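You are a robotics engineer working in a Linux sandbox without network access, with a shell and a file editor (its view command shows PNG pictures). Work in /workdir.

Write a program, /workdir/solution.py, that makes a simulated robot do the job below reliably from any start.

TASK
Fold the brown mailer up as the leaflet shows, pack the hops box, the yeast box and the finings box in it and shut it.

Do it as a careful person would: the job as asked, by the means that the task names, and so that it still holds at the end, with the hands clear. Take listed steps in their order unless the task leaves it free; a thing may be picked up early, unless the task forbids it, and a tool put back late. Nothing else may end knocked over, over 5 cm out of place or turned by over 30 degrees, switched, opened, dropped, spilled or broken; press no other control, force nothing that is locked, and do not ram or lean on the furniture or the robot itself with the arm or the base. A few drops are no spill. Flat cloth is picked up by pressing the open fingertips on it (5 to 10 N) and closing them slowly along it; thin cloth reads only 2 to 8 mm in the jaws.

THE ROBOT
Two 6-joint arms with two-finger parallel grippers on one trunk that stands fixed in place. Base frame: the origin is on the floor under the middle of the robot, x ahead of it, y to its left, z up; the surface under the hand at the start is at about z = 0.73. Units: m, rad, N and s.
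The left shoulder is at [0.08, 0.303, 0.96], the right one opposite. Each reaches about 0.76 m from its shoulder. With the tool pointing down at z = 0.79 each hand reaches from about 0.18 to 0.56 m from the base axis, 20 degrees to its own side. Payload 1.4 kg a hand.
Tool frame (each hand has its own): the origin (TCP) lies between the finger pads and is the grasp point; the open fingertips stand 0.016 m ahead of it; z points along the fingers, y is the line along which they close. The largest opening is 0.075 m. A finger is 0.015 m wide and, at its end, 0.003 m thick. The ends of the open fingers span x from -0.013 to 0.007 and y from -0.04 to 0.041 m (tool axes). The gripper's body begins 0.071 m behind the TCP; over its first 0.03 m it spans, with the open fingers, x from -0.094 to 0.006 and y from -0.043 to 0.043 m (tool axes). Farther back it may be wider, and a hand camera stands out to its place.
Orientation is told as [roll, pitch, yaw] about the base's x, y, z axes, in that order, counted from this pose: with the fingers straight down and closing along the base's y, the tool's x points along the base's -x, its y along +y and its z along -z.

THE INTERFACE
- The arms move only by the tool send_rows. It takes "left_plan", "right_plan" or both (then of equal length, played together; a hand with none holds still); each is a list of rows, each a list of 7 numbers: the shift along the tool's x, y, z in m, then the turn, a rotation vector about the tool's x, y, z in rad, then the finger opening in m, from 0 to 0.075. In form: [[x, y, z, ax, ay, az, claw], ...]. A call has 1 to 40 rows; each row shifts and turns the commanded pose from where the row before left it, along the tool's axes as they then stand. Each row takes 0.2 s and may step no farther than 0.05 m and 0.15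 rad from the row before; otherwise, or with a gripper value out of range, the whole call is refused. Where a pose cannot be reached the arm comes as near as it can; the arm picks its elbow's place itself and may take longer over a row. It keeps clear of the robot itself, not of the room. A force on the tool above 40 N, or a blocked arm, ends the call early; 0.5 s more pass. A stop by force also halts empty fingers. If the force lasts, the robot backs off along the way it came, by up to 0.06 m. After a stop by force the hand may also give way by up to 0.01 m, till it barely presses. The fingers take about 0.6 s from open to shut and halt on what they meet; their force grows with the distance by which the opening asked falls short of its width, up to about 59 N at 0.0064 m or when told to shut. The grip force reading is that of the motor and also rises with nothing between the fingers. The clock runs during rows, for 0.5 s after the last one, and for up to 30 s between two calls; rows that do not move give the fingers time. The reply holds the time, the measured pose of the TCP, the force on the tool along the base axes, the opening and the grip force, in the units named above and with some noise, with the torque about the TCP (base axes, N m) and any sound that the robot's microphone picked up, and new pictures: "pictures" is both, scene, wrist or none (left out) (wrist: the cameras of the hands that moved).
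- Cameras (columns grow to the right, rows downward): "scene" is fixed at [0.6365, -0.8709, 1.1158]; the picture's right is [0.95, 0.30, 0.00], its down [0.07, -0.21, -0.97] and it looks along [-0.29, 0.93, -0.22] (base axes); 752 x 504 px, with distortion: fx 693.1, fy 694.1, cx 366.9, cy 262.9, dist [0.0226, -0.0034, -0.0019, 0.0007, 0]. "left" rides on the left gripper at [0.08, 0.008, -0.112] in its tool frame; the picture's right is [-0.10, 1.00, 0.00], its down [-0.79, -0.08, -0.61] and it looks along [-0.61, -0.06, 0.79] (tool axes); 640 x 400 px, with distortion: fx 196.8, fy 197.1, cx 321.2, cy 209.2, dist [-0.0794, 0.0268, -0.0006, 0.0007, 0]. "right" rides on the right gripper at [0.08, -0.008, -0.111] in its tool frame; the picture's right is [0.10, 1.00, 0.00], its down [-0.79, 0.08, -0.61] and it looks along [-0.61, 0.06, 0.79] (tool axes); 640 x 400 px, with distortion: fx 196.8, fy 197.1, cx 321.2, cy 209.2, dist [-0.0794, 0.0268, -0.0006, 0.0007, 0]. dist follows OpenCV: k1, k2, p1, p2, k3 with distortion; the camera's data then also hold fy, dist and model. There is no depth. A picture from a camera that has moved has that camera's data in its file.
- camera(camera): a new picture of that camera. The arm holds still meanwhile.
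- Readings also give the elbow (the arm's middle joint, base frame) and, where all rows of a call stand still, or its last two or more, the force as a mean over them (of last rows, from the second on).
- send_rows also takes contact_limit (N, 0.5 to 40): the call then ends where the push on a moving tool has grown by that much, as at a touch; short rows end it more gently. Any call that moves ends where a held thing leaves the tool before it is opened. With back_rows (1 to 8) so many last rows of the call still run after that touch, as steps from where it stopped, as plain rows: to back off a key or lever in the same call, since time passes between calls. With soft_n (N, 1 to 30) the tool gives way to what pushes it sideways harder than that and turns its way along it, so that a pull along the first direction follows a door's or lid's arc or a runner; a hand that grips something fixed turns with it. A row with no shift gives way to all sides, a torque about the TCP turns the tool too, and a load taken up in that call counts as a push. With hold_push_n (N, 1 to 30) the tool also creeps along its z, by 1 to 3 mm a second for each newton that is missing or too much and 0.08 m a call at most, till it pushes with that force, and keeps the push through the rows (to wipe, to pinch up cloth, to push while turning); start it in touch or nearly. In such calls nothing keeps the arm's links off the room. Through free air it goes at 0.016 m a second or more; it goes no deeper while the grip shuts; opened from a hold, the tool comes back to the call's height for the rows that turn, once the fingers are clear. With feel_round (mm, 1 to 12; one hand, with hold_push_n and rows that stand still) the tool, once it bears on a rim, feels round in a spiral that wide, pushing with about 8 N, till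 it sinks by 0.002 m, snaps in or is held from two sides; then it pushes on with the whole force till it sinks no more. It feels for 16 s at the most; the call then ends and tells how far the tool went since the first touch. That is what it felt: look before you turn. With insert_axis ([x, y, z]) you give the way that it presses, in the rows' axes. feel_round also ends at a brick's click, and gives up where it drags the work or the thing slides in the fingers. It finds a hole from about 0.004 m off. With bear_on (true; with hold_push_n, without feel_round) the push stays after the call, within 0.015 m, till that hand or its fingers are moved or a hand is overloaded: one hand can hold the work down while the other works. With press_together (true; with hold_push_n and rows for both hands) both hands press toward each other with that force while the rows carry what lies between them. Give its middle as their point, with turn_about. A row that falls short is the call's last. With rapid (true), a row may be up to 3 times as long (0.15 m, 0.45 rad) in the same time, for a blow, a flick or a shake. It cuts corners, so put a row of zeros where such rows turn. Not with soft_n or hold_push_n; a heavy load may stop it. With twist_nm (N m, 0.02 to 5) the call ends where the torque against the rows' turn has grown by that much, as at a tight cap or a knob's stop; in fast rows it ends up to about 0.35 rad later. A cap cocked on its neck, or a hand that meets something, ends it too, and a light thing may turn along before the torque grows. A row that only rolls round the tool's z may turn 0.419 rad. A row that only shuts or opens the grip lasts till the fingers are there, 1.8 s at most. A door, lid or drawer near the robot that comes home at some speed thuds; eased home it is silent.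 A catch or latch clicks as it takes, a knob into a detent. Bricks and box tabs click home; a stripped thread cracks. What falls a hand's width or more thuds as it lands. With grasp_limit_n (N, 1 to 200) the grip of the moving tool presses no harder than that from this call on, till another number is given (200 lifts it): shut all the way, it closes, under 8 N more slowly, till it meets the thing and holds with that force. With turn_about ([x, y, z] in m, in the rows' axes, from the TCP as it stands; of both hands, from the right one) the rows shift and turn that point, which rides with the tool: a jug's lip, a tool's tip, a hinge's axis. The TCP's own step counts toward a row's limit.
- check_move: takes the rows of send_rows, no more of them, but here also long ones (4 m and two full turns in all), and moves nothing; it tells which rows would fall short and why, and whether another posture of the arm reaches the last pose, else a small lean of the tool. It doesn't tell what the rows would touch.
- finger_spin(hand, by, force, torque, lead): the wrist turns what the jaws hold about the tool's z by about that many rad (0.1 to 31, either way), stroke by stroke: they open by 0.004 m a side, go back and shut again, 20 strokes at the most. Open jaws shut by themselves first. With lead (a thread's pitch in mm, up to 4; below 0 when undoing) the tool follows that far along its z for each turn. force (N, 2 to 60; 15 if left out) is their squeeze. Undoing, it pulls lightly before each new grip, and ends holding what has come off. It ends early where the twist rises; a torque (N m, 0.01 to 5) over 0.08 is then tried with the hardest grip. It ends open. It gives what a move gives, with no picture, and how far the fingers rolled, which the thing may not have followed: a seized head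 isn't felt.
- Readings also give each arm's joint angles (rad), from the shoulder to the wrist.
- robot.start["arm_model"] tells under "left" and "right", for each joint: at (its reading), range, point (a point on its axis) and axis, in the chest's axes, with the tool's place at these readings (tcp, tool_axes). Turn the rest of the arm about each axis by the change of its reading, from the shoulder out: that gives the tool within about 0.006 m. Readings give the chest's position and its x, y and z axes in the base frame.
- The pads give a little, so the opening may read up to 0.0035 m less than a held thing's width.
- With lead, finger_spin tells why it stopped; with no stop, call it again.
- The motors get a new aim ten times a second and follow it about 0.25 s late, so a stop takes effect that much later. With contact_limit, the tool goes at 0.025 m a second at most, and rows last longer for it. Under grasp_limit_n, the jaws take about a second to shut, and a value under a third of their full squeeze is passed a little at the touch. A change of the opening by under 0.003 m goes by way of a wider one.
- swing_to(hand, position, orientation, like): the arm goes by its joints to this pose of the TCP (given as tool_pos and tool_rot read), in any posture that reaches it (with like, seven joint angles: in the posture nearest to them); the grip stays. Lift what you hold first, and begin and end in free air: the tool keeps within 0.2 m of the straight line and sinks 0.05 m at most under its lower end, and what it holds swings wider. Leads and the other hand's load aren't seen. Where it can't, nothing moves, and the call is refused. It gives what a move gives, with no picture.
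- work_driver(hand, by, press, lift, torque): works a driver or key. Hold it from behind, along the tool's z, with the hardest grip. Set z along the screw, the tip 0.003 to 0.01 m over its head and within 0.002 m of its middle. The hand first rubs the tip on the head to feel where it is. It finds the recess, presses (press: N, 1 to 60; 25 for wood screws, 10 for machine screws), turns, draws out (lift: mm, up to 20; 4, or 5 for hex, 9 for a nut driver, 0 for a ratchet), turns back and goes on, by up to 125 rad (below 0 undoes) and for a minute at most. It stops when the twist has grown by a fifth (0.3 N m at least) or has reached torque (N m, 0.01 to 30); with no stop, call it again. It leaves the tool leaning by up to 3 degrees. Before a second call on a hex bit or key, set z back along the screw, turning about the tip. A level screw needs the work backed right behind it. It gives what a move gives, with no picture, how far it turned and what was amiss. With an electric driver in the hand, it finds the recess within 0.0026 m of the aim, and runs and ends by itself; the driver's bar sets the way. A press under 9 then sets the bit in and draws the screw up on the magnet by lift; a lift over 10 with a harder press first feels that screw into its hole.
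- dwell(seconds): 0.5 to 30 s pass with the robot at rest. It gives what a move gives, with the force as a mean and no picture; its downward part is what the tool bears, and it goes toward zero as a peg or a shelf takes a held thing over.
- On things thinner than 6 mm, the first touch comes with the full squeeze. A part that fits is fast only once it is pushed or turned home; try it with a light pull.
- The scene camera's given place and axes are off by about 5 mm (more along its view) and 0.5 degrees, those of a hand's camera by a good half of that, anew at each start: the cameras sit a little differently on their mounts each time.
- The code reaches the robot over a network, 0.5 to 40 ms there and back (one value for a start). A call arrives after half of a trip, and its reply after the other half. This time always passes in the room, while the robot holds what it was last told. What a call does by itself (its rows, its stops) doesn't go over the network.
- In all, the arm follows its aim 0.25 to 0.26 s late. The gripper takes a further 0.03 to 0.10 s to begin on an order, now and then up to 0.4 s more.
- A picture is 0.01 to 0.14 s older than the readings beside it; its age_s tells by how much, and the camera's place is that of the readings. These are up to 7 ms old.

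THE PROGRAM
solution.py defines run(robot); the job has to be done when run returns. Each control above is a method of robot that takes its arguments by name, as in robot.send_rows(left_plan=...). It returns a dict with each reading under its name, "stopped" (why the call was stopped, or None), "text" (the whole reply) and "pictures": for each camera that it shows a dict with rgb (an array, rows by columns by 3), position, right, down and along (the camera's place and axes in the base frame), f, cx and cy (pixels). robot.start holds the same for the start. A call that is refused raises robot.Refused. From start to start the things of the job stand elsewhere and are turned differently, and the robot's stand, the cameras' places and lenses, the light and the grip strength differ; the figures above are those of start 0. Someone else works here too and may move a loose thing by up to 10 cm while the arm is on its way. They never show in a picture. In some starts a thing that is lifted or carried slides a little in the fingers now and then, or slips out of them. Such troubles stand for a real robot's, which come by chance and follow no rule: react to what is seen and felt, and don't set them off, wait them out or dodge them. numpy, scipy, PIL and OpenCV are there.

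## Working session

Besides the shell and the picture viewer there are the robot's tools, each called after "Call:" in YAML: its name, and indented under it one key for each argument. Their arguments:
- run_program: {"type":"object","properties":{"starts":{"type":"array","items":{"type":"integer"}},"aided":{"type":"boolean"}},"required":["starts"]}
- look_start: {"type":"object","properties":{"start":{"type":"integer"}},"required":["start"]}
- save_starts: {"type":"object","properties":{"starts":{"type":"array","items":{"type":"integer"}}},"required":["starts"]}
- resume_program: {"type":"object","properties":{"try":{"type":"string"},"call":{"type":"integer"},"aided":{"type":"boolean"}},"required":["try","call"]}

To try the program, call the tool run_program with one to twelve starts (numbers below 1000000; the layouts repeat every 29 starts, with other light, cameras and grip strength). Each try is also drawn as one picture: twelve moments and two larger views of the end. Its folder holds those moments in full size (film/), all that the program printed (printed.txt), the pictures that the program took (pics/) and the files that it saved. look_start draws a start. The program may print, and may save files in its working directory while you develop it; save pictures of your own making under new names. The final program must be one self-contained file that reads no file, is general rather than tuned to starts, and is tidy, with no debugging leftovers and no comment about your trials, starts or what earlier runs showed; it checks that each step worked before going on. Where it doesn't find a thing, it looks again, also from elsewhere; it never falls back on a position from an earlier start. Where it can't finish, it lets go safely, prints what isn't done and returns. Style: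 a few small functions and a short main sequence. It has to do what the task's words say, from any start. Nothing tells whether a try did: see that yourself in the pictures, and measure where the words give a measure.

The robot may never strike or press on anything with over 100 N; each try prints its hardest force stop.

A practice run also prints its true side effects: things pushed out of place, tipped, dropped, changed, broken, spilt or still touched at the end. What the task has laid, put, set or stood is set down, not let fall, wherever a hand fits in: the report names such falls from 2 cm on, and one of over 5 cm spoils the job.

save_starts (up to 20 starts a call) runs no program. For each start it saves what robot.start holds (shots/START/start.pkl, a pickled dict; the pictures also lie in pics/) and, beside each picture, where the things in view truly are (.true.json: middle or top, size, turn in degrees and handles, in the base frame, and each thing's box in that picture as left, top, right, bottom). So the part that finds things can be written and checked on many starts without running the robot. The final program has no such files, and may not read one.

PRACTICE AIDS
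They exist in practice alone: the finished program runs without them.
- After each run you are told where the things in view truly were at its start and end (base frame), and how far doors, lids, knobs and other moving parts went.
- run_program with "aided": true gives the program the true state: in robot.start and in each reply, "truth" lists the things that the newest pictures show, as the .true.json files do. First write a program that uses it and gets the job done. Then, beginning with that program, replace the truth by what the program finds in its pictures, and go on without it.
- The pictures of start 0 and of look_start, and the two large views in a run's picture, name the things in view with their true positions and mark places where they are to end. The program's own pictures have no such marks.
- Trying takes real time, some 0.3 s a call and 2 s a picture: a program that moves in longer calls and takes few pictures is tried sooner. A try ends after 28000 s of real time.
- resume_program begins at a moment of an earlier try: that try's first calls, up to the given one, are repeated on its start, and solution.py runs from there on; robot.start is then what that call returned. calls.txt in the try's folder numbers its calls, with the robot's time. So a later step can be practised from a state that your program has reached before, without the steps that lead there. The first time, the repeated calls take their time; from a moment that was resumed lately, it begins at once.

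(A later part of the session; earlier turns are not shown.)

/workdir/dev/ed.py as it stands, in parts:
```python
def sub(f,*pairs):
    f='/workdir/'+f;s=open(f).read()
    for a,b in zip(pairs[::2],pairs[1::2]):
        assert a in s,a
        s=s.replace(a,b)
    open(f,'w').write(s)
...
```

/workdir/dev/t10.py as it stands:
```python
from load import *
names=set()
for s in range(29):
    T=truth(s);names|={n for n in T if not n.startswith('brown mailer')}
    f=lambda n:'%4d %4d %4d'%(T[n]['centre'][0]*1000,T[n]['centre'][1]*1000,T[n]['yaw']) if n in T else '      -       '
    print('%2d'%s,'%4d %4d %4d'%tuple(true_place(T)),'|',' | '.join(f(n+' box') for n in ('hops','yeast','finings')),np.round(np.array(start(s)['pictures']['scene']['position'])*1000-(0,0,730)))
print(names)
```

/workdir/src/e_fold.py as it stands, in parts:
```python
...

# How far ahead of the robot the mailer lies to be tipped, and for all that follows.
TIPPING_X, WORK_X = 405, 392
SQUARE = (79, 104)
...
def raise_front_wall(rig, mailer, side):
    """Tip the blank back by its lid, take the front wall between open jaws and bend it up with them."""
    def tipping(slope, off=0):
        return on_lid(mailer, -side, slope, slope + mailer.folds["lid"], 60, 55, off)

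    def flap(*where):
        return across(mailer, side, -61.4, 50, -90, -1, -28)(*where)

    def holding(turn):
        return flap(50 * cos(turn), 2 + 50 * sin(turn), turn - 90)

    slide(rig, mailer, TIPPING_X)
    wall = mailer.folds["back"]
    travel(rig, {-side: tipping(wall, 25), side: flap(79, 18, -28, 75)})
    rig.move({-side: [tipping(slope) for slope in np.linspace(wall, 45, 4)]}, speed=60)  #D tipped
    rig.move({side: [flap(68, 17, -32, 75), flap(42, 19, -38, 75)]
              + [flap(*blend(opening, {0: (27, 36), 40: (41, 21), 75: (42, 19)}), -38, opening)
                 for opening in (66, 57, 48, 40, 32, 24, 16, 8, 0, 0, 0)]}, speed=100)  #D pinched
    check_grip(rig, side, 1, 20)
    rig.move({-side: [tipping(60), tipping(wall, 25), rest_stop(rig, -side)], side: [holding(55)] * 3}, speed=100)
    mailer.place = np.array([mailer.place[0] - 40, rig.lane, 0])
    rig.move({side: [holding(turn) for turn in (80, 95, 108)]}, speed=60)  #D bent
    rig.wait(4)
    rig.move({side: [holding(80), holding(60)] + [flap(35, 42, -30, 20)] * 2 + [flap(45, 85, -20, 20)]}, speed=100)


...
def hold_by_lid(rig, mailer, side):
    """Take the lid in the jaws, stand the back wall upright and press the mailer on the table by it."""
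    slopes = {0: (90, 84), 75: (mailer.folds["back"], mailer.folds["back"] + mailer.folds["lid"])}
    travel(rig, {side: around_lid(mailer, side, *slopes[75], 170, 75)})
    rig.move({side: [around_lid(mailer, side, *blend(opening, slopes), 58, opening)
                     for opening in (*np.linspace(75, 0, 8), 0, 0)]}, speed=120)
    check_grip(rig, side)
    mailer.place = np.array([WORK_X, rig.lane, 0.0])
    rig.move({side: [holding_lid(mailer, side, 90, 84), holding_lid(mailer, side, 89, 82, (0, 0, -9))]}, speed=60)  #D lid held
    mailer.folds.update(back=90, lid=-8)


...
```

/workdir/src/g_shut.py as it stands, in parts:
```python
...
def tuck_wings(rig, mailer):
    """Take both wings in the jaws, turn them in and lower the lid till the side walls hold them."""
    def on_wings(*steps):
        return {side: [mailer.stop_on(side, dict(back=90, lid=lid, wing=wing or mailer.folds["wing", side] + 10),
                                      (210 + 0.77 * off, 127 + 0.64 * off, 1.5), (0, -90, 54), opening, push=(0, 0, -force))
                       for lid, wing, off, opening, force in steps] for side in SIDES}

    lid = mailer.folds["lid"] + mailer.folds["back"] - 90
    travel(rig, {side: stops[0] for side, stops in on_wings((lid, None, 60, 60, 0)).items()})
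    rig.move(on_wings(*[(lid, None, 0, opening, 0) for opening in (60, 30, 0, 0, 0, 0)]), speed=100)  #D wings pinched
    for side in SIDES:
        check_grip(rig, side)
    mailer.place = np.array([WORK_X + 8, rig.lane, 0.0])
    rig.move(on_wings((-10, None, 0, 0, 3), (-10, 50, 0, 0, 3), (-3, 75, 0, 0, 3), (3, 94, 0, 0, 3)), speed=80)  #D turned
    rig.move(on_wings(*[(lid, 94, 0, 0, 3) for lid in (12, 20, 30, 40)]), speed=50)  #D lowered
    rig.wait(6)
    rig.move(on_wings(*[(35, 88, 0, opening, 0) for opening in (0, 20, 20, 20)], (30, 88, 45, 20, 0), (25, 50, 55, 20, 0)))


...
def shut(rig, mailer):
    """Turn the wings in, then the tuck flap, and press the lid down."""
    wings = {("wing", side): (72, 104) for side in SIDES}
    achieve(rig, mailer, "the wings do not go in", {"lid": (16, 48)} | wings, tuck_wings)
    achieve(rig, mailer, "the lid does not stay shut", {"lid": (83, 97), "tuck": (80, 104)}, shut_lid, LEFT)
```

```bash
cd /workdir; cat dev/sim.py dev/par dev/pics.py dev/load.py dev/ed.py; python dev/t10.py 2>/dev/null || (cd dev; python t10.py)
```

```text
"""local replica: python sim.py xN [x y psi] [k=v ...]"""
exec(open('/workdir/dev/load.py').read())
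import mujoco,copy
OPT=dict(mu=0.5,pad=0.55,M=0.63,seed=0,err=0,con=1,start=6)
def prism(poly,z0,z1): return [(u,v,z) for u,v in poly for z in (z0,z1)]
def nm(k): return k if isinstance(k,str) else SIDE_NAME[k[1]][0]+'_'+k[0].replace(' ','')
def f(a): return ' '.join('%.6f'%x for x in np.ravel(a)/1000)
SL=[(0,-5,4,3),(3,-10,7,3.2),(20,-28,7,6),(39,-42,7,11.5),(53,-58,7,16),(61,-90,7,19),(75,-90,7,20)]
def box(lo,hi): return [(x,y,z) for x in (lo[0],hi[0]) for y in (lo[1],hi[1]) for z in (lo[2],hi[2])]
def cyl(x,r,z0,z1): return prism([(x+r*cos(a),r*sin(a)) for a in range(0,360,45)],z0,z1)
def build(place):
    A=[]
    def geom(n,v,extra): A.append('<mesh name="%s" vertex="%s"/>'%(n,f(np.array(v,float))));return '<geom name="%s" type="mesh" mesh="%s" %s/>'%(n,n,extra)
    def panel(k,o):
        par,c,d,poly=PANELS[k];c=np.array([*c,1.5])
        if k[0]=='inner': poly=[p for p in poly if abs(p[1])<243]
        s='<body name="%s" pos="%s">'%(nm(k),f(c-o)) if par else '<body name="base" pos="%s" euler="0 0 %f"><freejoint/>'%(f([*place[:2],1.5]),np.radians(place[2]))
        if par: s+='<joint name="%s" axis="%d %d 0" range="-1.5 3.15" damping="0.0015" armature="2e-5" frictionloss="0.001" solimpfriction="0.999 0.9999 0.001"/>'%(nm(k),d[1],-d[0])
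        s+=geom(nm(k),np.array(prism(poly,0,3))-c,'density="170" contype="1" conaffinity="7" friction="%f"'%OPT['mu'])
        return s+''.join(panel(j,c) for j in PANELS if PANELS[j][0]==k)+'</body>'
    def arm(s):
        n='L' if s>0 else 'R';W=WRIST_TO_TIP;G='contype="2" conaffinity="5" density="300" '
        J=[((60,300*s,230),(0,0,-s)),((20,0,0),(0,1,0)),((0,0,264),(0,1,0)),((-60,0,245),(0,1,0)),((0,0,74),(-s,0,0)),((0,0,0),(0,0,-s))];x=''
        for i,(p,a) in enumerate(J):
            kp=KP[i];x+='<body pos="%s" gravcomp="1"><inertial pos="0 0 0" mass="0.3" diaginertia="1e-3 1e-3 1e-3"/><joint name="%s%d" axis="%d %d %d" ref="%f" stiffness="%f" damping="%f" armature="%f" frictionloss="%f" solimpfriction="0.99 0.999 0.001"/>'%(f(p),n,i,*a,np.pi/2*(i==4),kp,kp*.08,kp*5e-4,kp*FRICTION_LAG[i])
        x+=geom(n+'body',box((-94,-43,-117),(6,43,-85))+W,G)+geom(n+'motor',cyl(-44,30,-215,-100)+W,G)+geom(n+'cam',box((68,8*s-21,-150),(106,8*s+21,-122))+W,G)+geom(n+'brk',box((-14,-12,-140),(70,12,-130))+W,G)
        for g in (1,-1):
            x+='<body gravcomp="1"><joint name="%sf%d" type="slide" axis="0 %d 0" damping="250" armature="2"/>'%(n,g,g)
            for j,(a,b) in enumerate(((0,3),(2,5),(4,7))):
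                x+=geom(n+('tip','mid','top')[j]+'+-'[g*s<0],np.array([(xx,g*y,-d) for d,x0,x1,t in SL[a:b] for xx in (x0,x1) for y in (0,t)])+W,G+'friction="%f"'%OPT['pad'])
            x+='</body>'
        x+='</body></body>'+geom(n+'j5',box((-100,-30,44),(30,30,106)),G)
        return x+'</body>'*4
    B=panel('base',0)+arm(1)+arm(-1)
    if OPT.get('boxes'):
        for n,(l,w,h,v) in BOXES.items():
            p={'hops':(601,151,-15),'yeast':(543,-317,-75),'finings':(689,-358,-34)}[n] if OPT['boxes']==1 else (place[0],place[1]+v,0)
            B+='<body name="%s" pos="%s" euler="0 0 %f"><freejoint/>'%(n,f([*p[:2],h/2+3.2]),np.radians(p[2]))+geom(n,box((-l/2,-w/2,-h/2),(l/2,w/2,h/2)),'density="%f" contype="1" conaffinity="7" friction="0.5"'%OPT.get('dens',200))+'</body>'
    return mujoco.MjModel.from_xml_string('<mujoco><compiler angle="radian"/><option timestep="0.001" integrator="implicitfast" cone="elliptic" impratio="10" noslip_iterations="2"><flag multiccd="enable"/></option><default><geom solref="0.003 1" solimp="0.98 0.999 0.0005"/></default><asset>%s</asset><worldbody><geom name="table" type="plane" size="2 2 1" contype="4" conaffinity="3" priority="1" friction="%f"/>%s</worldbody><equality><joint joint1="Lf1" joint2="Lf-1" solref="0.003 1"/><joint joint1="Rf1" joint2="Rf-1" solref="0.003 1"/></equality></mujoco>'%(''.join(A),OPT.get('tab',.4),B))
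KP=[300,300,300,20,20,10]
GB=np.concatenate([np.array(lo)+np.array([[i,j,k] for i in (0,.33,.67,1) for j in (0,.5,1) for k in (0,.5,1)])*(np.array(hi)-lo) for lo,hi in (((-88,-52,-88),(15,52,-15)),((-100,-60,-125),(18,45,-68)),((68,-8,-150),(104,25,-120)),((-80,-36,-220),(-8,36,-125)))])
def guard(F):
    P={s:carry(F[s],GB*(1,s,1)) for s in SIDES};o={}
    for s in SIDES: dx=P[s][:,0]-150;dz=P[s][:,2]-133;o['beam'+'LR'[s<0]]=np.where((dx>0)&(dz>0),np.hypot(dx,dz),np.maximum(dx,dz)).min()
    o['arms']=np.linalg.norm(P[1][:,None]-P[-1],axis=-1).min()-15
    return o
class Fake:
    class Refused(Exception): pass
    def __init__(s,place):
        s.m=m=build(place);s.d=d=mujoco.MjData(m);s.keys=[k for k in PANELS if k!='base'];s.cj=np.array([m.joint(nm(k)).id for k in s.keys]);s.cq=m.jnt_qposadr[s.cj]
        L={'front':190,'back':190,'lid':174,'tuck':166,'front ear':65,'back ear':65,'outer':123,'top':118,'inner':116,'wing':109}
        s.M=np.array([L[k if isinstance(k,str) else k[0]] for k in s.keys])*OPT['M']/1000;s.peak=np.zeros(len(s.cj));s.ref=s.peak.copy();s.creep=s.peak.copy()
        s.k={};s.aq={};s.fq={};s.cmd={};s.w={1:75,-1:75};s.lim={1:59,-1:59};s.tq={};rng=np.random.default_rng(int(OPT['seed']));s.off={}
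        for h in SIDES:
            a=s.k[h]=Arm.__new__(Arm);a.side=h;a.foot=frame((60,300*h,230));n='LR'[h<0];s.off[h]=frame(rng.normal(size=3)*OPT['err']*(1,1,.4))
            s.aq[h]=[m.joint(n+str(i)).qposadr[0] for i in range(6)];s.fq[h]=[m.joint(n+'f%d'%g) for g in (1,-1)]
            s.cmd[h]=hand_frame([340,260*h,180,0,0,0]);s.tq[h]=d.qpos[s.aq[h]]=m.qpos_spring[s.aq[h]]=s.ik(h,s.cmd[h])
            for j in s.fq[h]: d.qpos[j.qposadr[0]]=.0375
        s.touch={};s.worst={};s.film=[];s.latched=set();s.sound='';s.steps(.1);s.start=s.reply()
    def preset(s,folds,peaks={}):
        for k,a in folds.items():
            i=s.keys.index(k);s.d.qpos[s.cq[i]]=np.radians(min(a,90) if k in ('front','back') and ('front ear',1) in folds else a);s.ref[i]=np.radians(a);s.peak[i]=np.radians(peaks.get(k,min(175,a/.55+12)))
        s.steps(.5)
    def erect(s,lid=-11,tuck=0,wing=0):
        fo=dict(front=84,back=88,lid=lid,tuck=tuck)
        for h in SIDES: fo.update({(k,h):90 for k in ('front ear','back ear','outer','top','inner')});fo['wing',h]=wing
        s.latched={1,-1};s.preset(fo,dict(lid=30,tuck=0)|{('wing',h):40*(h>0) for h in SIDES})
    def ik(s,h,T): return s.k[h].inverse(np.linalg.inv(s.k[h].foot)@s.off[h]@T)
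    def steps(s,T,goal=None):
        m,d=s.m,s.d;n=int(round(T/.01));q0=dict(s.tq)
        for i in range(n):
            for h in SIDES:
                if goal and h in goal: s.tq[h]=q0[h]+(goal[h]-q0[h])*(i+1)/n
                m.qpos_spring[s.aq[h]]=s.tq[h];w=sum(d.qpos[j.qposadr[0]] for j in s.fq[h])*1000
                F=np.clip((s.w[h]-w)*9 if s.w[h]>0 else -w*20,-s.lim[h],59);v=sum(d.qvel[j.dofadr[0]] for j in s.fq[h])
                for j in s.fq[h]: d.qfrc_applied[j.dofadr[0]]=F;m.dof_damping[j.dofadr[0]]=max(300,abs(F)/.06)
            a=d.qpos[s.cq];s.peak=np.maximum(s.peak,abs(a));rg=np.maximum(.24,.5*s.peak+.12);s.ref=np.clip(s.ref,a-rg,a+np.where(s.ref>.05,.44,1)*rg)
            s.ref+=np.maximum(0,a-s.ref-.83*rg)*.01/4;m.dof_frictionloss[m.jnt_dofadr[s.cj]]=.11*s.M
            m.jnt_stiffness[s.cj]=s.M/rg;m.qpos_spring[s.cq]=s.ref+s.creep
            for h in SIDES:
                I=[s.keys.index((k,h)) for k in ('outer','top','inner')]
                if h not in s.latched and abs(a[I[0]]-1.571)<.12 and a[I[1]]+a[I[2]]>3.08 and abs(a[I[1]]-1.571)<.5: s.latched.add(h);s.sound='click'
                if len(s.latched)==2: m.jnt_stiffness[s.cj[:2]]=(.5,3);m.qpos_spring[s.cq[:2]]=np.radians((84,90.5))
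                if h in s.latched: m.jnt_stiffness[s.cj[I]]=3;m.qpos_spring[s.cq[I]]=np.pi/2
            mujoco.mj_step(m,d,10)
            if i%5==0:
                c6=np.zeros(6);now={}
                for k in range(d.ncon):
                    g=sorted(m.geom(x).name for x in d.contact.geom[k])
                    if g[0][0] in 'LR' or not ('table' in g or len(s.latched)==2 and ('ear' in g[0] or g[0]=='base' and g[1] in BOXES)): mujoco.mj_contactForce(m,d,k,c6);now[':'.join(g)]=now.get(':'.join(g),0)+c6[0]
                for k,v in now.items(): s.touch[k]=max(s.touch.get(k,0),v)
        if OPT.get('watch'):
            for k in range(d.ncon):
                g=sorted(m.geom(x).name for x in d.contact.geom[k])
                if ':'.join(g)==OPT['watch']:
                    mujoco.mj_contactForce(m,d,k,c6);b=d.body(g[1]);R=b.xmat.reshape(3,3);Fr=d.contact.frame[k].reshape(3,3)
                    print('     w %.1f'%np.degrees(d.joint(g[1]).qpos[0]),(d.contact.pos[k]-b.xpos)@R*1000,'n',Fr[0]@R,'F',c6[:3]@Fr@R)
        s.film.append((D.n+1,d.qpos.copy()))
    def reply(s):
        m,d=s.m,s.d;r=dict(t=d.time,stopped=None,pictures={})
        for h in SIDES:
            T=np.linalg.inv(s.off[h])@s.k[h].foot@s.k[h].forward(d.qpos[s.aq[h]])@TIP_TO_TCP;n=SIDE_NAME[h]
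            r.update({n+'_tool_pos':(T[:3,3]+(0,0,730))/1000,n+'_tool_rot':Rotation.from_matrix(T[:3,:3]@FINGERS_DOWN).as_euler('xyz'),n+'_gripper_width':sum(d.qpos[j.qposadr[0]] for j in s.fq[h]),n+'_ft_force':np.zeros(3),n+'_finger_force':0})
        b=d.body('base');R=b.xmat.reshape(3,3);inv={v:k for k,v in TN.items()}
        r['truth']=[dict(name='brown mailer',centre=b.xpos+(0,0,.73),yaw=np.degrees(np.arctan2(R[1,0],R[0,0]))-90,tilt=round(np.degrees(np.arccos(min(1,R[2,2])))))]+[dict(name=inv[k],now=np.degrees(d.qpos[q])) for k,q in zip(s.keys,s.cq)]
        if OPT.get('boxes'): r['truth']+=[dict(name=n+' box',centre=d.body(n).xpos+(0,0,.73),yaw=np.degrees(np.arctan2(d.body(n).xmat[3],d.body(n).xmat[0])),tilt=round(np.degrees(np.arccos(min(1,d.body(n).xmat[8]))))) for n in BOXES]
        t=['%s %.0f'%kv for kv in s.touch.items() if kv[1]>.3 and OPT['con'] and (OPT['con']>1 or not any(x in kv[0] for x in ('tip','mid','top+','top-'))) and not (kv[0] in getattr(s,'old',{}) and kv[1]>5 and abs(s.old[kv[0]]-kv[1])<4)]+['!%s %.0f'%kv for kv in s.worst.items() if kv[1]<10]
        r['text']=', '.join(t)+('\nsound: '+s.sound if s.sound else '');s.old=s.touch;s.touch={};s.worst={};s.sound='';return r
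    def go(s,T,goal):
        g=guard(s.cmd)
        for h,q in goal.items(): e=np.minimum(q-JOINT_LOW,JOINT_HIGH-q);g['%sJ%d'%('LR'[h<0],e.argmin()+1)]=e.min()*100
        for k,v in g.items(): s.worst[k]=min(s.worst.get(k,99),v)
        s.steps(T,goal)
    def send_rows(s,left_plan=None,right_plan=None,grasp_limit_n=None,**kw):
        P={h:p for h,p in ((1,left_plan),(-1,right_plan)) if p}
        for i in range(len(next(iter(P.values())))):
            for h,p in P.items():
                r=np.array(p[i]);assert np.linalg.norm(r[:3])<=.05 and np.linalg.norm(r[3:6])<=.15,r
                s.cmd[h]=s.cmd[h]@TIP_TO_TCP@nudge(np.r_[r[:3]*1000,r[3:6]])@np.linalg.inv(TIP_TO_TCP);s.w[h]=r[6]*1000
                if grasp_limit_n: s.lim[h]=min(59,grasp_limit_n)
            s.go(.2,{h:s.ik(h,s.cmd[h]) for h in P})
        s.steps(.5);return s.reply()
    def swing_to(s,hand,position,orientation):
        h=1 if hand=='left' else -1;s.cmd[h]=frame(in_mm(position),Rotation.from_euler('xyz',orientation).as_matrix()@FINGERS_DOWN)@np.linalg.inv(TIP_TO_TCP)
        s.go(1.,{h:s.ik(h,s.cmd[h])});s.steps(.4);return s.reply()
    def dwell(s,seconds): s.steps(seconds);return s.reply()
    def draw(s,q,az,el,sc=0.85,size=(400,330)):
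        m=s.m;d=mujoco.MjData(m);d.qpos[:]=q;mujoco.mj_kinematics(m,d);view=np.array([cos(el)*cos(az),cos(el)*sin(az),-sin(el)]);rt=np.array([sin(az),-cos(az),0]);dn=np.cross(view,rt)
        Z=np.full(size[::-1],1e9);im=np.full((*size[::-1],3),235,np.uint8);C=np.array([rt,dn,view]).T;ctr=np.r_[q[:2]*1000,80]
        for g in range(1,m.ngeom):
            i=m.geom_dataid[g];V=m.mesh_vert[m.mesh_vertadr[i]:][:m.mesh_vertnum[i]];Fa=m.mesh_face[m.mesh_faceadr[i]:][:m.mesh_facenum[i]]
            P=((V@d.geom_xmat[g].reshape(3,3).T+d.geom_xpos[g])*1000-ctr)@C*sc+(size[0]/2,size[1]/2,0);n=m.geom(g).name
            col=np.array((90,110,200) if n[0]=='L' else (90,180,110) if n[0]=='R' else (240,120,90) if 'ear' in n else (235,200,90) if 'inner' in n or 'tuck' in n else (215,165,110))
            for t in P[Fa]:
                nn=np.cross(t[1]-t[0],t[2]-t[0]);nn/=np.linalg.norm(nn)+1e-12
                lo=np.maximum(t[:,:2].min(0).astype(int),0);hi=np.minimum(t[:,:2].max(0).astype(int)+2,size)
                if nn[2]>-.02 or (hi<=lo).any(): continue
                mk=np.zeros((hi-lo)[::-1],np.uint8);cv2.fillConvexPoly(mk,np.int32((t[:,:2]-lo)*16),1,shift=4);y,x=np.nonzero(mk);x=x+lo[0];y=y+lo[1]
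                z=np.clip(t[0,2]-((x-t[0,0])*nn[0]+(y-t[0,1])*nn[1])/nn[2],t[:,2].min(),t[:,2].max());k=z<Z[y,x];Z[y[k],x[k]]=z[k];im[y[k],x[k]]=col*(.62+.38*nn@[.45,-.7,-.55])
        return im
    def shots(s,calls,views=((30,30),),per=1,cols=4,name='a.png'):
        ims=[]
        for c in calls:
            fr=[q for n,q in s.film if n==c] or [s.film[-1][1]]
            for j in np.linspace(0,len(fr)-1,per+1)[1:].astype(int):
                for v in views: im=s.draw(fr[j],*v);cv2.putText(im,str(c),(4,16),0,.6,(0,0,0),1);ims.append(im)
        save(name,tile(ims,cols))
exec(compile(open('/workdir/src/z_dev.py').read(),'/workdir/src/z_dev.py','exec'))
LOCAL=True
def begin(robot):
    rig=Rig(robot);D.n=-1
    for a in rig.arms.values(): a.trim=a.trim*0;a.restart(75)
    rig.take(robot.start);rig.lane=OPT.get('lane',0);D.m=Mailer(D.place);return rig,D.m
def look(rig,m,goal=None):
    a=Mailer((np.clip(m.place[0],340,420),np.clip(m.place[1],-80,80),0));rig.move({s:way_to(rig,s,a.stop(s,*VIEWS[0],75),100) for s in SIDES})
    m.place=D.place+RNG.normal(size=3)*OPT.get('see',0)*(1,1,.3);m.folds={k:v+RNG.normal()*OPT.get('see',0) for k,v in D.folds.items()};report(m,1,['back','lid','front',*[k for k in goal or {} if k not in('back','lid','front')]])
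RNG=np.random.default_rng(1)
def spot_box(P,name,floor=0): return gauged(D.things[name+' box'])
BOXES={n:(*BOX_SIZE[n],BOX_SLOT[n]) for n in BOX_SLOT}
if __name__=='__main__':
    for a in sys.argv[2:]:
        if '=' in a: k,v=a.split('=');OPT[k]=eval(v)
    nums=[float(a) for a in sys.argv[2:] if '=' not in a];START=OPT['start']
    exec(compile(open('/workdir/dev/%s.py'%sys.argv[1]).read(),sys.argv[1],'exec'))
    robot=Fake(nums or (385,0,0));t0=time.time()
    try: trial(robot)
    except Exception: traceback.print_exc(limit=-2)
    print('sim %.0f s in %.0f s'%(robot.d.time,time.time()-t0))
    pickle.dump(robot.film,open('/workdir/cache/film.pkl','wb'))
#!/bin/bash
# ./par "common args" "opts1" "opts2" ...
c=$1;shift;i=0
for o in "$@"; do i=$((i+1)); (echo "== $o"; python sim.py $c $o 2>&1 | cut -c1-230 | grep -v "^   #.*wing [0-9]$") > /tmp/o_$i & [ $((i%2)) = 0 ] && wait; done; wait; cat /tmp/o_*; rm /tmp/o_*
"""python pics.py RUN "[calls]" cam cols [crop x0,y0,x1,y1] [scale]"""
import sys,glob,pickle,cv2,numpy as np
from common import save,tile
r=sorted(glob.glob('/workdir/runs/%s*'%sys.argv[1]))[-1];L=pickle.load(open(r+'/log.pkl','rb'));calls=eval(sys.argv[2]);ims=[]
for e in L:
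    for p in e['pictures']:
        if (calls is None or e['n'] in calls) and p['name'] in sys.argv[3]:
            im=p['rgb'].copy()
            if len(sys.argv)>5 and p['name']=='scene': x0,y0,x1,y1=eval(sys.argv[5]);im=im[y0:y1,x0:x1]
            sc=float(sys.argv[6]) if len(sys.argv)>6 else 1
            im=cv2.resize(im,None,fx=sc,fy=sc,interpolation=cv2.INTER_AREA if sc<1 else cv2.INTER_CUBIC)
            if ims: im=cv2.resize(im,ims[0].shape[1::-1])
            cv2.putText(im,'%d %s'%(e['n'],p['name'][0]),(4,16),0,.6,(255,255,0),2);ims.append(im)
save('a.png',tile(ims,int(sys.argv[4])))
import glob,pickle,time,sys,os
os.environ.setdefault('OMP_NUM_THREADS','1');os.environ.setdefault('OPENBLAS_NUM_THREADS','1')
for _f in sorted(glob.glob('/workdir/src/[a-y]_*.py')): exec(compile(open(_f).read(),_f,'exec'))
np.set_printoptions(precision=2,suppress=True,linewidth=220)
from common import truth,start,save,tile
def true_place(T):
    m=T['brown mailer']; return np.array([m['centre'][0]*1000,m['centre'][1]*1000,(m['yaw']+90+180)%360-180])
class FA: pass
class D: pass
class RIG: arms={1:FA(),-1:FA()}
class Frozen(Picture):
    def camera(s): return s.mount
def thaw(d):
    p=Frozen.__new__(Frozen);p.__dict__.update(d,arm={'left':RIG.arms[1],'right':RIG.arms[-1]}.get(d['name']));return p
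def surveyed(s):
    tr,pl,P=pickle.load(open('/workdir/cache/cal2_%d.pkl'%s,'rb'));return Mailer(pl),[thaw(p) for p in P]
def runlog(r): return pickle.load(open(sorted(glob.glob('/workdir/runs/%s*'%r))[-1]+'/log.pkl','rb'))
def sub(f,*pairs):
    f='/workdir/'+f;s=open(f).read()
    for a,b in zip(pairs[::2],pairs[1::2]):
        assert a in s,a
        s=s.replace(a,b)
    open(f,'w').write(s)
def func(f,name,new):
    "replace a top-level def/class"
    import re
    f='/workdir/'+f;s=open(f).read();m=re.search(r'^(def|class) %s\b.*?(?=^\S|\Z)'%name,s,re.S|re.M)
    s=s[:m.start()]+(new.strip()+'\n\n\n' if new else '')+s[m.end():] if m else s.rstrip()+'\n\n\n'+new.strip()
    open(f,'w').write(s.rstrip()+'\n')
 0  250  151   43 |  127  484 -101 |  581  180 -151 |  608  260  143 [ 636. -871.  386.]
 1  332  103   12 |  454  350 -173 |  476 -269   -1 |  588  -86  -41 [ 238. -759.  370.]
 2  292  -99    1 |  547  131 -159 |  400 -400   80 |  492 -338    8 [258. 678. 446.]
 3  289 -109   -1 |  313  207   43 |  392 -338  120 |  542 -362   -2 [ 36. 659. 511.]
 4  370  -76  -13 |  610  166  -99 |  548 -344   30 |  657 -340   70 [ 92. 655. 410.]
 5  296   29   18 |  517  295   72 |  530 -118  -79 |  500 -267  -28 [ 29. 726. 565.]
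 6  391  -47   -2 |  602  195  -26 |  543 -317  -75 |  689 -358  -34 [281. 750. 360.]
 7  271   78  -17 |  536  238  110 |  359 -182  131 |  529 -187  133 [241. 796. 456.]
 8  375   93  -13 |  570  333   29 |  612 -258 -173 |  519 -243   17 [228. 912. 349.]
 9  363  -63   21 |  462  183   34 |  580 -319   45 |  652 -216 -134 [211. 702. 444.]
10  286  -19    6 |  386  268  -63 |  475 -240 -142 |  560 -261  -74 [231. 839. 327.]
11  310   47  -20 |  500  299  162 |  363 -189  -36 |  585 -190 -137 [174. 823. 389.]
12  265  -25  -17 |  497  172 -174 |  539 -261   59 |  267 -353  -37 [  22. -821.  521.]
13  347  104   13 |  530  355  111 |  409 -230   51 |  592 -108   67 [ 154. -720.  435.]
14  316 -143  -17 |  542   56   16 |  487 -420  142 |  612 -379  -79 [  -98. -1171.   633.]
15  344   44   18 |  604  332 -137 |  472 -242  169 |  670 -268    4 [188. 870. 436.]
16  286    6    9 |  452  269 -162 |  462 -242    7 |  622 -308 -123 [ 88. 738. 405.]
17  393   -4  -36 |  641  252   26 |  520 -299  -11 |  686 -301  -73 [140. 736. 520.]
18  307   51  -34 |  506  319 -167 |  494 -239   30 |  596 -255 -122 [ 170. -787.  361.]
19  405   13   14 |  624  228  -27 |  401 -290  101 |  580 -292  -12 [ 126. -802.  345.]
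20  292  -24    1 |  591  236  113 |  693 -249  -30 |  398 -224   97 [298. 819. 485.]
21  257   35    4 |  352  336   18 |  490 -248  159 |  546  -92   88 [  73. -270. 1293.]
22  355  -37   25 |  389  232  -90 |  677 -275   59 |  557 -277   79 [ 203. -952.  365.]
23  294   -9   -3 |  487  198  -59 |  401 -272 -122 |  499 -273  -12 [  61. -739.  505.]
24  315   10   12 |  442  306 -169 |  528 -139 -176 |  664 -235  180 [   65. -1115.   468.]
25  327  -71  -13 |  598  168 -180 |  416 -310   50 |  575 -309  -86 [ 163. -834.  521.]
26  257  -61    0 |  479  191  154 |  428 -315 -104 |  525 -294  127 [119. 702. 472.]
27  282  -68    3 |  493  188   73 |  421 -290  -52 |  535 -259 -158 [  66. 1023.  592.]
28  299   46    6 |  534  337    8 |  512 -163   92 |  636 -174 -158 [ 68. 866. 393.]
{'finings box', 'yeast box', 'hops box', 'folded green t-shirt'}
```

```bash
cd /workdir; ls src_048; grep -n "def stand_front_wall" -A26 src_048/*.py; grep -n "def hold_by_lid" -A16 src_048/*.py; grep -n "WORK\|360\|392\|400" src_048/*.py dev/x1[4-7].py | cut -c1-220
```

```text
a_core.py
b_card.py
c_survey.py
d_moves.py
e_fold.py
f_pack.py
g_shut.py
z_dev.py
src_048/e_fold.py:105:def stand_front_wall(rig, mailer, side, force=7):
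src_048/e_fold.py-106-    """Fold the front wall far over, from where it springs back upright."""
src_048/e_fold.py-107-    def behind(turn, force=0):
src_048/e_fold.py-108-        return flap(56 * cos(turn) + 5 * sin(turn), 1.5 + 56 * sin(turn) - 4 * cos(turn), -10, 0,
src_048/e_fold.py-109-                    force * sin(turn + 20), -force * cos(turn + 20))
src_048/e_fold.py-110-
src_048/e_fold.py-111-    flap = across(mailer, side, -61.4, 22, -90, -1, -20)
src_048/e_fold.py-112-    slope = mailer.folds["front"]
src_048/e_fold.py-113-    travel(rig, {side: flap(69 * cos(slope) + 20, 54 * sin(slope) - 8, -4)}, 90)
src_048/e_fold.py-114-    rig.move({side: [behind(turn, 2 * (turn > 80)) for turn in np.linspace(slope - 10, 130, 9)]
src_048/e_fold.py-115-              + [behind(140, force)]}, speed=60)
src_048/e_fold.py-116-    rig.wait(10)
src_048/e_fold.py-117-    rig.move({side: [behind(140, force)]}, pictures="both")
src_048/e_fold.py-118-    show(rig, mailer, "over %s" % rig.reply[SIDE_NAME[side] + "_ft_force"], side, -side)
src_048/e_fold.py-119-    rig.move({side: [behind(turn) for turn in (135, 115, 95, 72)] + [at_height(behind(72), 100)]}, speed=100, pictures="both")
src_048/e_fold.py-120-    show(rig, mailer, "stood")
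src_048/e_fold.py-121-
src_048/e_fold.py-122-
src_048/e_fold.py-123-def astride(mailer, side):
src_048/e_fold.py-124-    """A stop that presses the card down on both sides of where a side's ears stand."""
src_048/e_fold.py-125-    return mailer.stop(side, 0, 88, 4.5, 0, 1, -18, 66, push=(0, 0, -11))
src_048/e_fold.py-126-
src_048/e_fold.py-127-
src_048/e_fold.py-128-def fold_back_ear(rig, mailer, side):
src_048/e_fold.py-129-    """Sweep a back ear round to its wall, from where it springs back square."""
src_048/e_fold.py-130-    def beside_ear(turn, radius=46):
src_048/e_fold.py-131-        out, inward = radius * cos(turn) + 4.5 * sin(turn), radius * sin(turn) - 4.5 * cos(turn)
src_048/e_fold.py:217:def hold_by_lid(rig, mailer, side):
src_048/e_fold.py-218-    """Take the lid in the jaws, stand the back wall upright and press the mailer on the table by it."""
src_048/e_fold.py-219-    slopes = {0: (90, 84), 75: (mailer.folds["back"], mailer.folds["back"] + mailer.folds["lid"])}
src_048/e_fold.py-220-    travel(rig, {side: around_lid(mailer, side, *slopes[75], 170, 75)})
src_048/e_fold.py-221-    rig.move({side: [around_lid(mailer, side, *blend(opening, slopes), 58, opening)
src_048/e_fold.py-222-                     for opening in (*np.linspace(75, 0, 8), 0, 0)]}, speed=120)
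src_048/e_fold.py-223-    mailer.place = np.array(WORK_PLACE, float)
src_048/e_fold.py-224-    rig.move({side: [holding_lid(mailer, side, 90, 84), holding_lid(mailer, side, 89, 82, (0, 0, -9))]}, speed=60, pictures="both")
src_048/e_fold.py-225-    mailer.folds.update(back=90, lid=-8)
src_048/e_fold.py-226-    show(rig, mailer, "lid held", side)
src_048/e_fold.py-227-
src_048/e_fold.py-228-
src_048/e_fold.py-229-def release_lid(rig, mailer, side):
src_048/e_fold.py-230-    rig.move({side: [holding_lid(mailer, side, 86, 84)] + [around_lid(mailer, side, 84, 82, 58, 75)] * 2
src_048/e_fold.py-231-              + [around_lid(mailer, side, 78, 74, v, 75) for v in (70, 170)]})
src_048/c_survey.py:12:    anchor = Mailer((np.clip(mailer.place[0], 330, 360), np.clip(mailer.place[1], -50, 50), 0))
src_048/e_fold.py:6:WORK_PLACE = (360, 0, 0)
src_048/e_fold.py:98:    mailer.place = np.array(WORK_PLACE, float)
src_048/e_fold.py:223:    mailer.place = np.array(WORK_PLACE, float)
src_048/g_shut.py:5:SHUTTING_PLACE = (400, 0, 0)
src_048/z_dev.py:21:            if n=='brown mailer': D.place=np.array([t['centre'][0]*1000,t['centre'][1]*1000,(t['yaw']+270)%360-180]);D.tilt=t['tilt'];D.z=t['centre'][2]*1000-731
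```

View /workdir/start0/pics/000_scene.png

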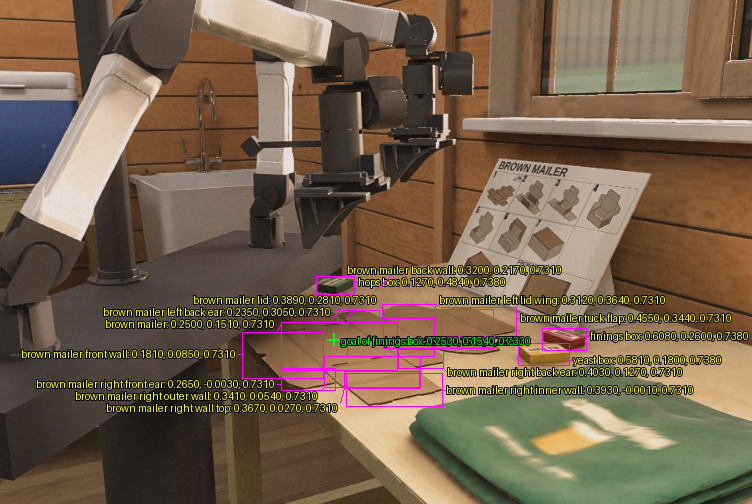

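```bash
cd /workdir/dev; python - <<'E'
from ed import *
sub('src/e_fold.py','''# How far ahead of the robot the mailer lies to be tipped, and for all that follows.
TIPPING_X, WORK_X = 405, 392''','''# How far ahead of the robot the mailer lies to be tipped, to be folded and packed, and to be shut.
TIPPING_X, WORK_X, SHUTTING_X = 405, 365, 400''',
'mailer.place = np.array([mailer.place[0] - 40, rig.lane, 0])','mailer.place = np.array([WORK_X, rig.lane, 0.0])')
sub('src/g_shut.py','WORK_X + 8','SHUTTING_X')
E
cd ..; ./mk x21
```

```text
(no output)
```

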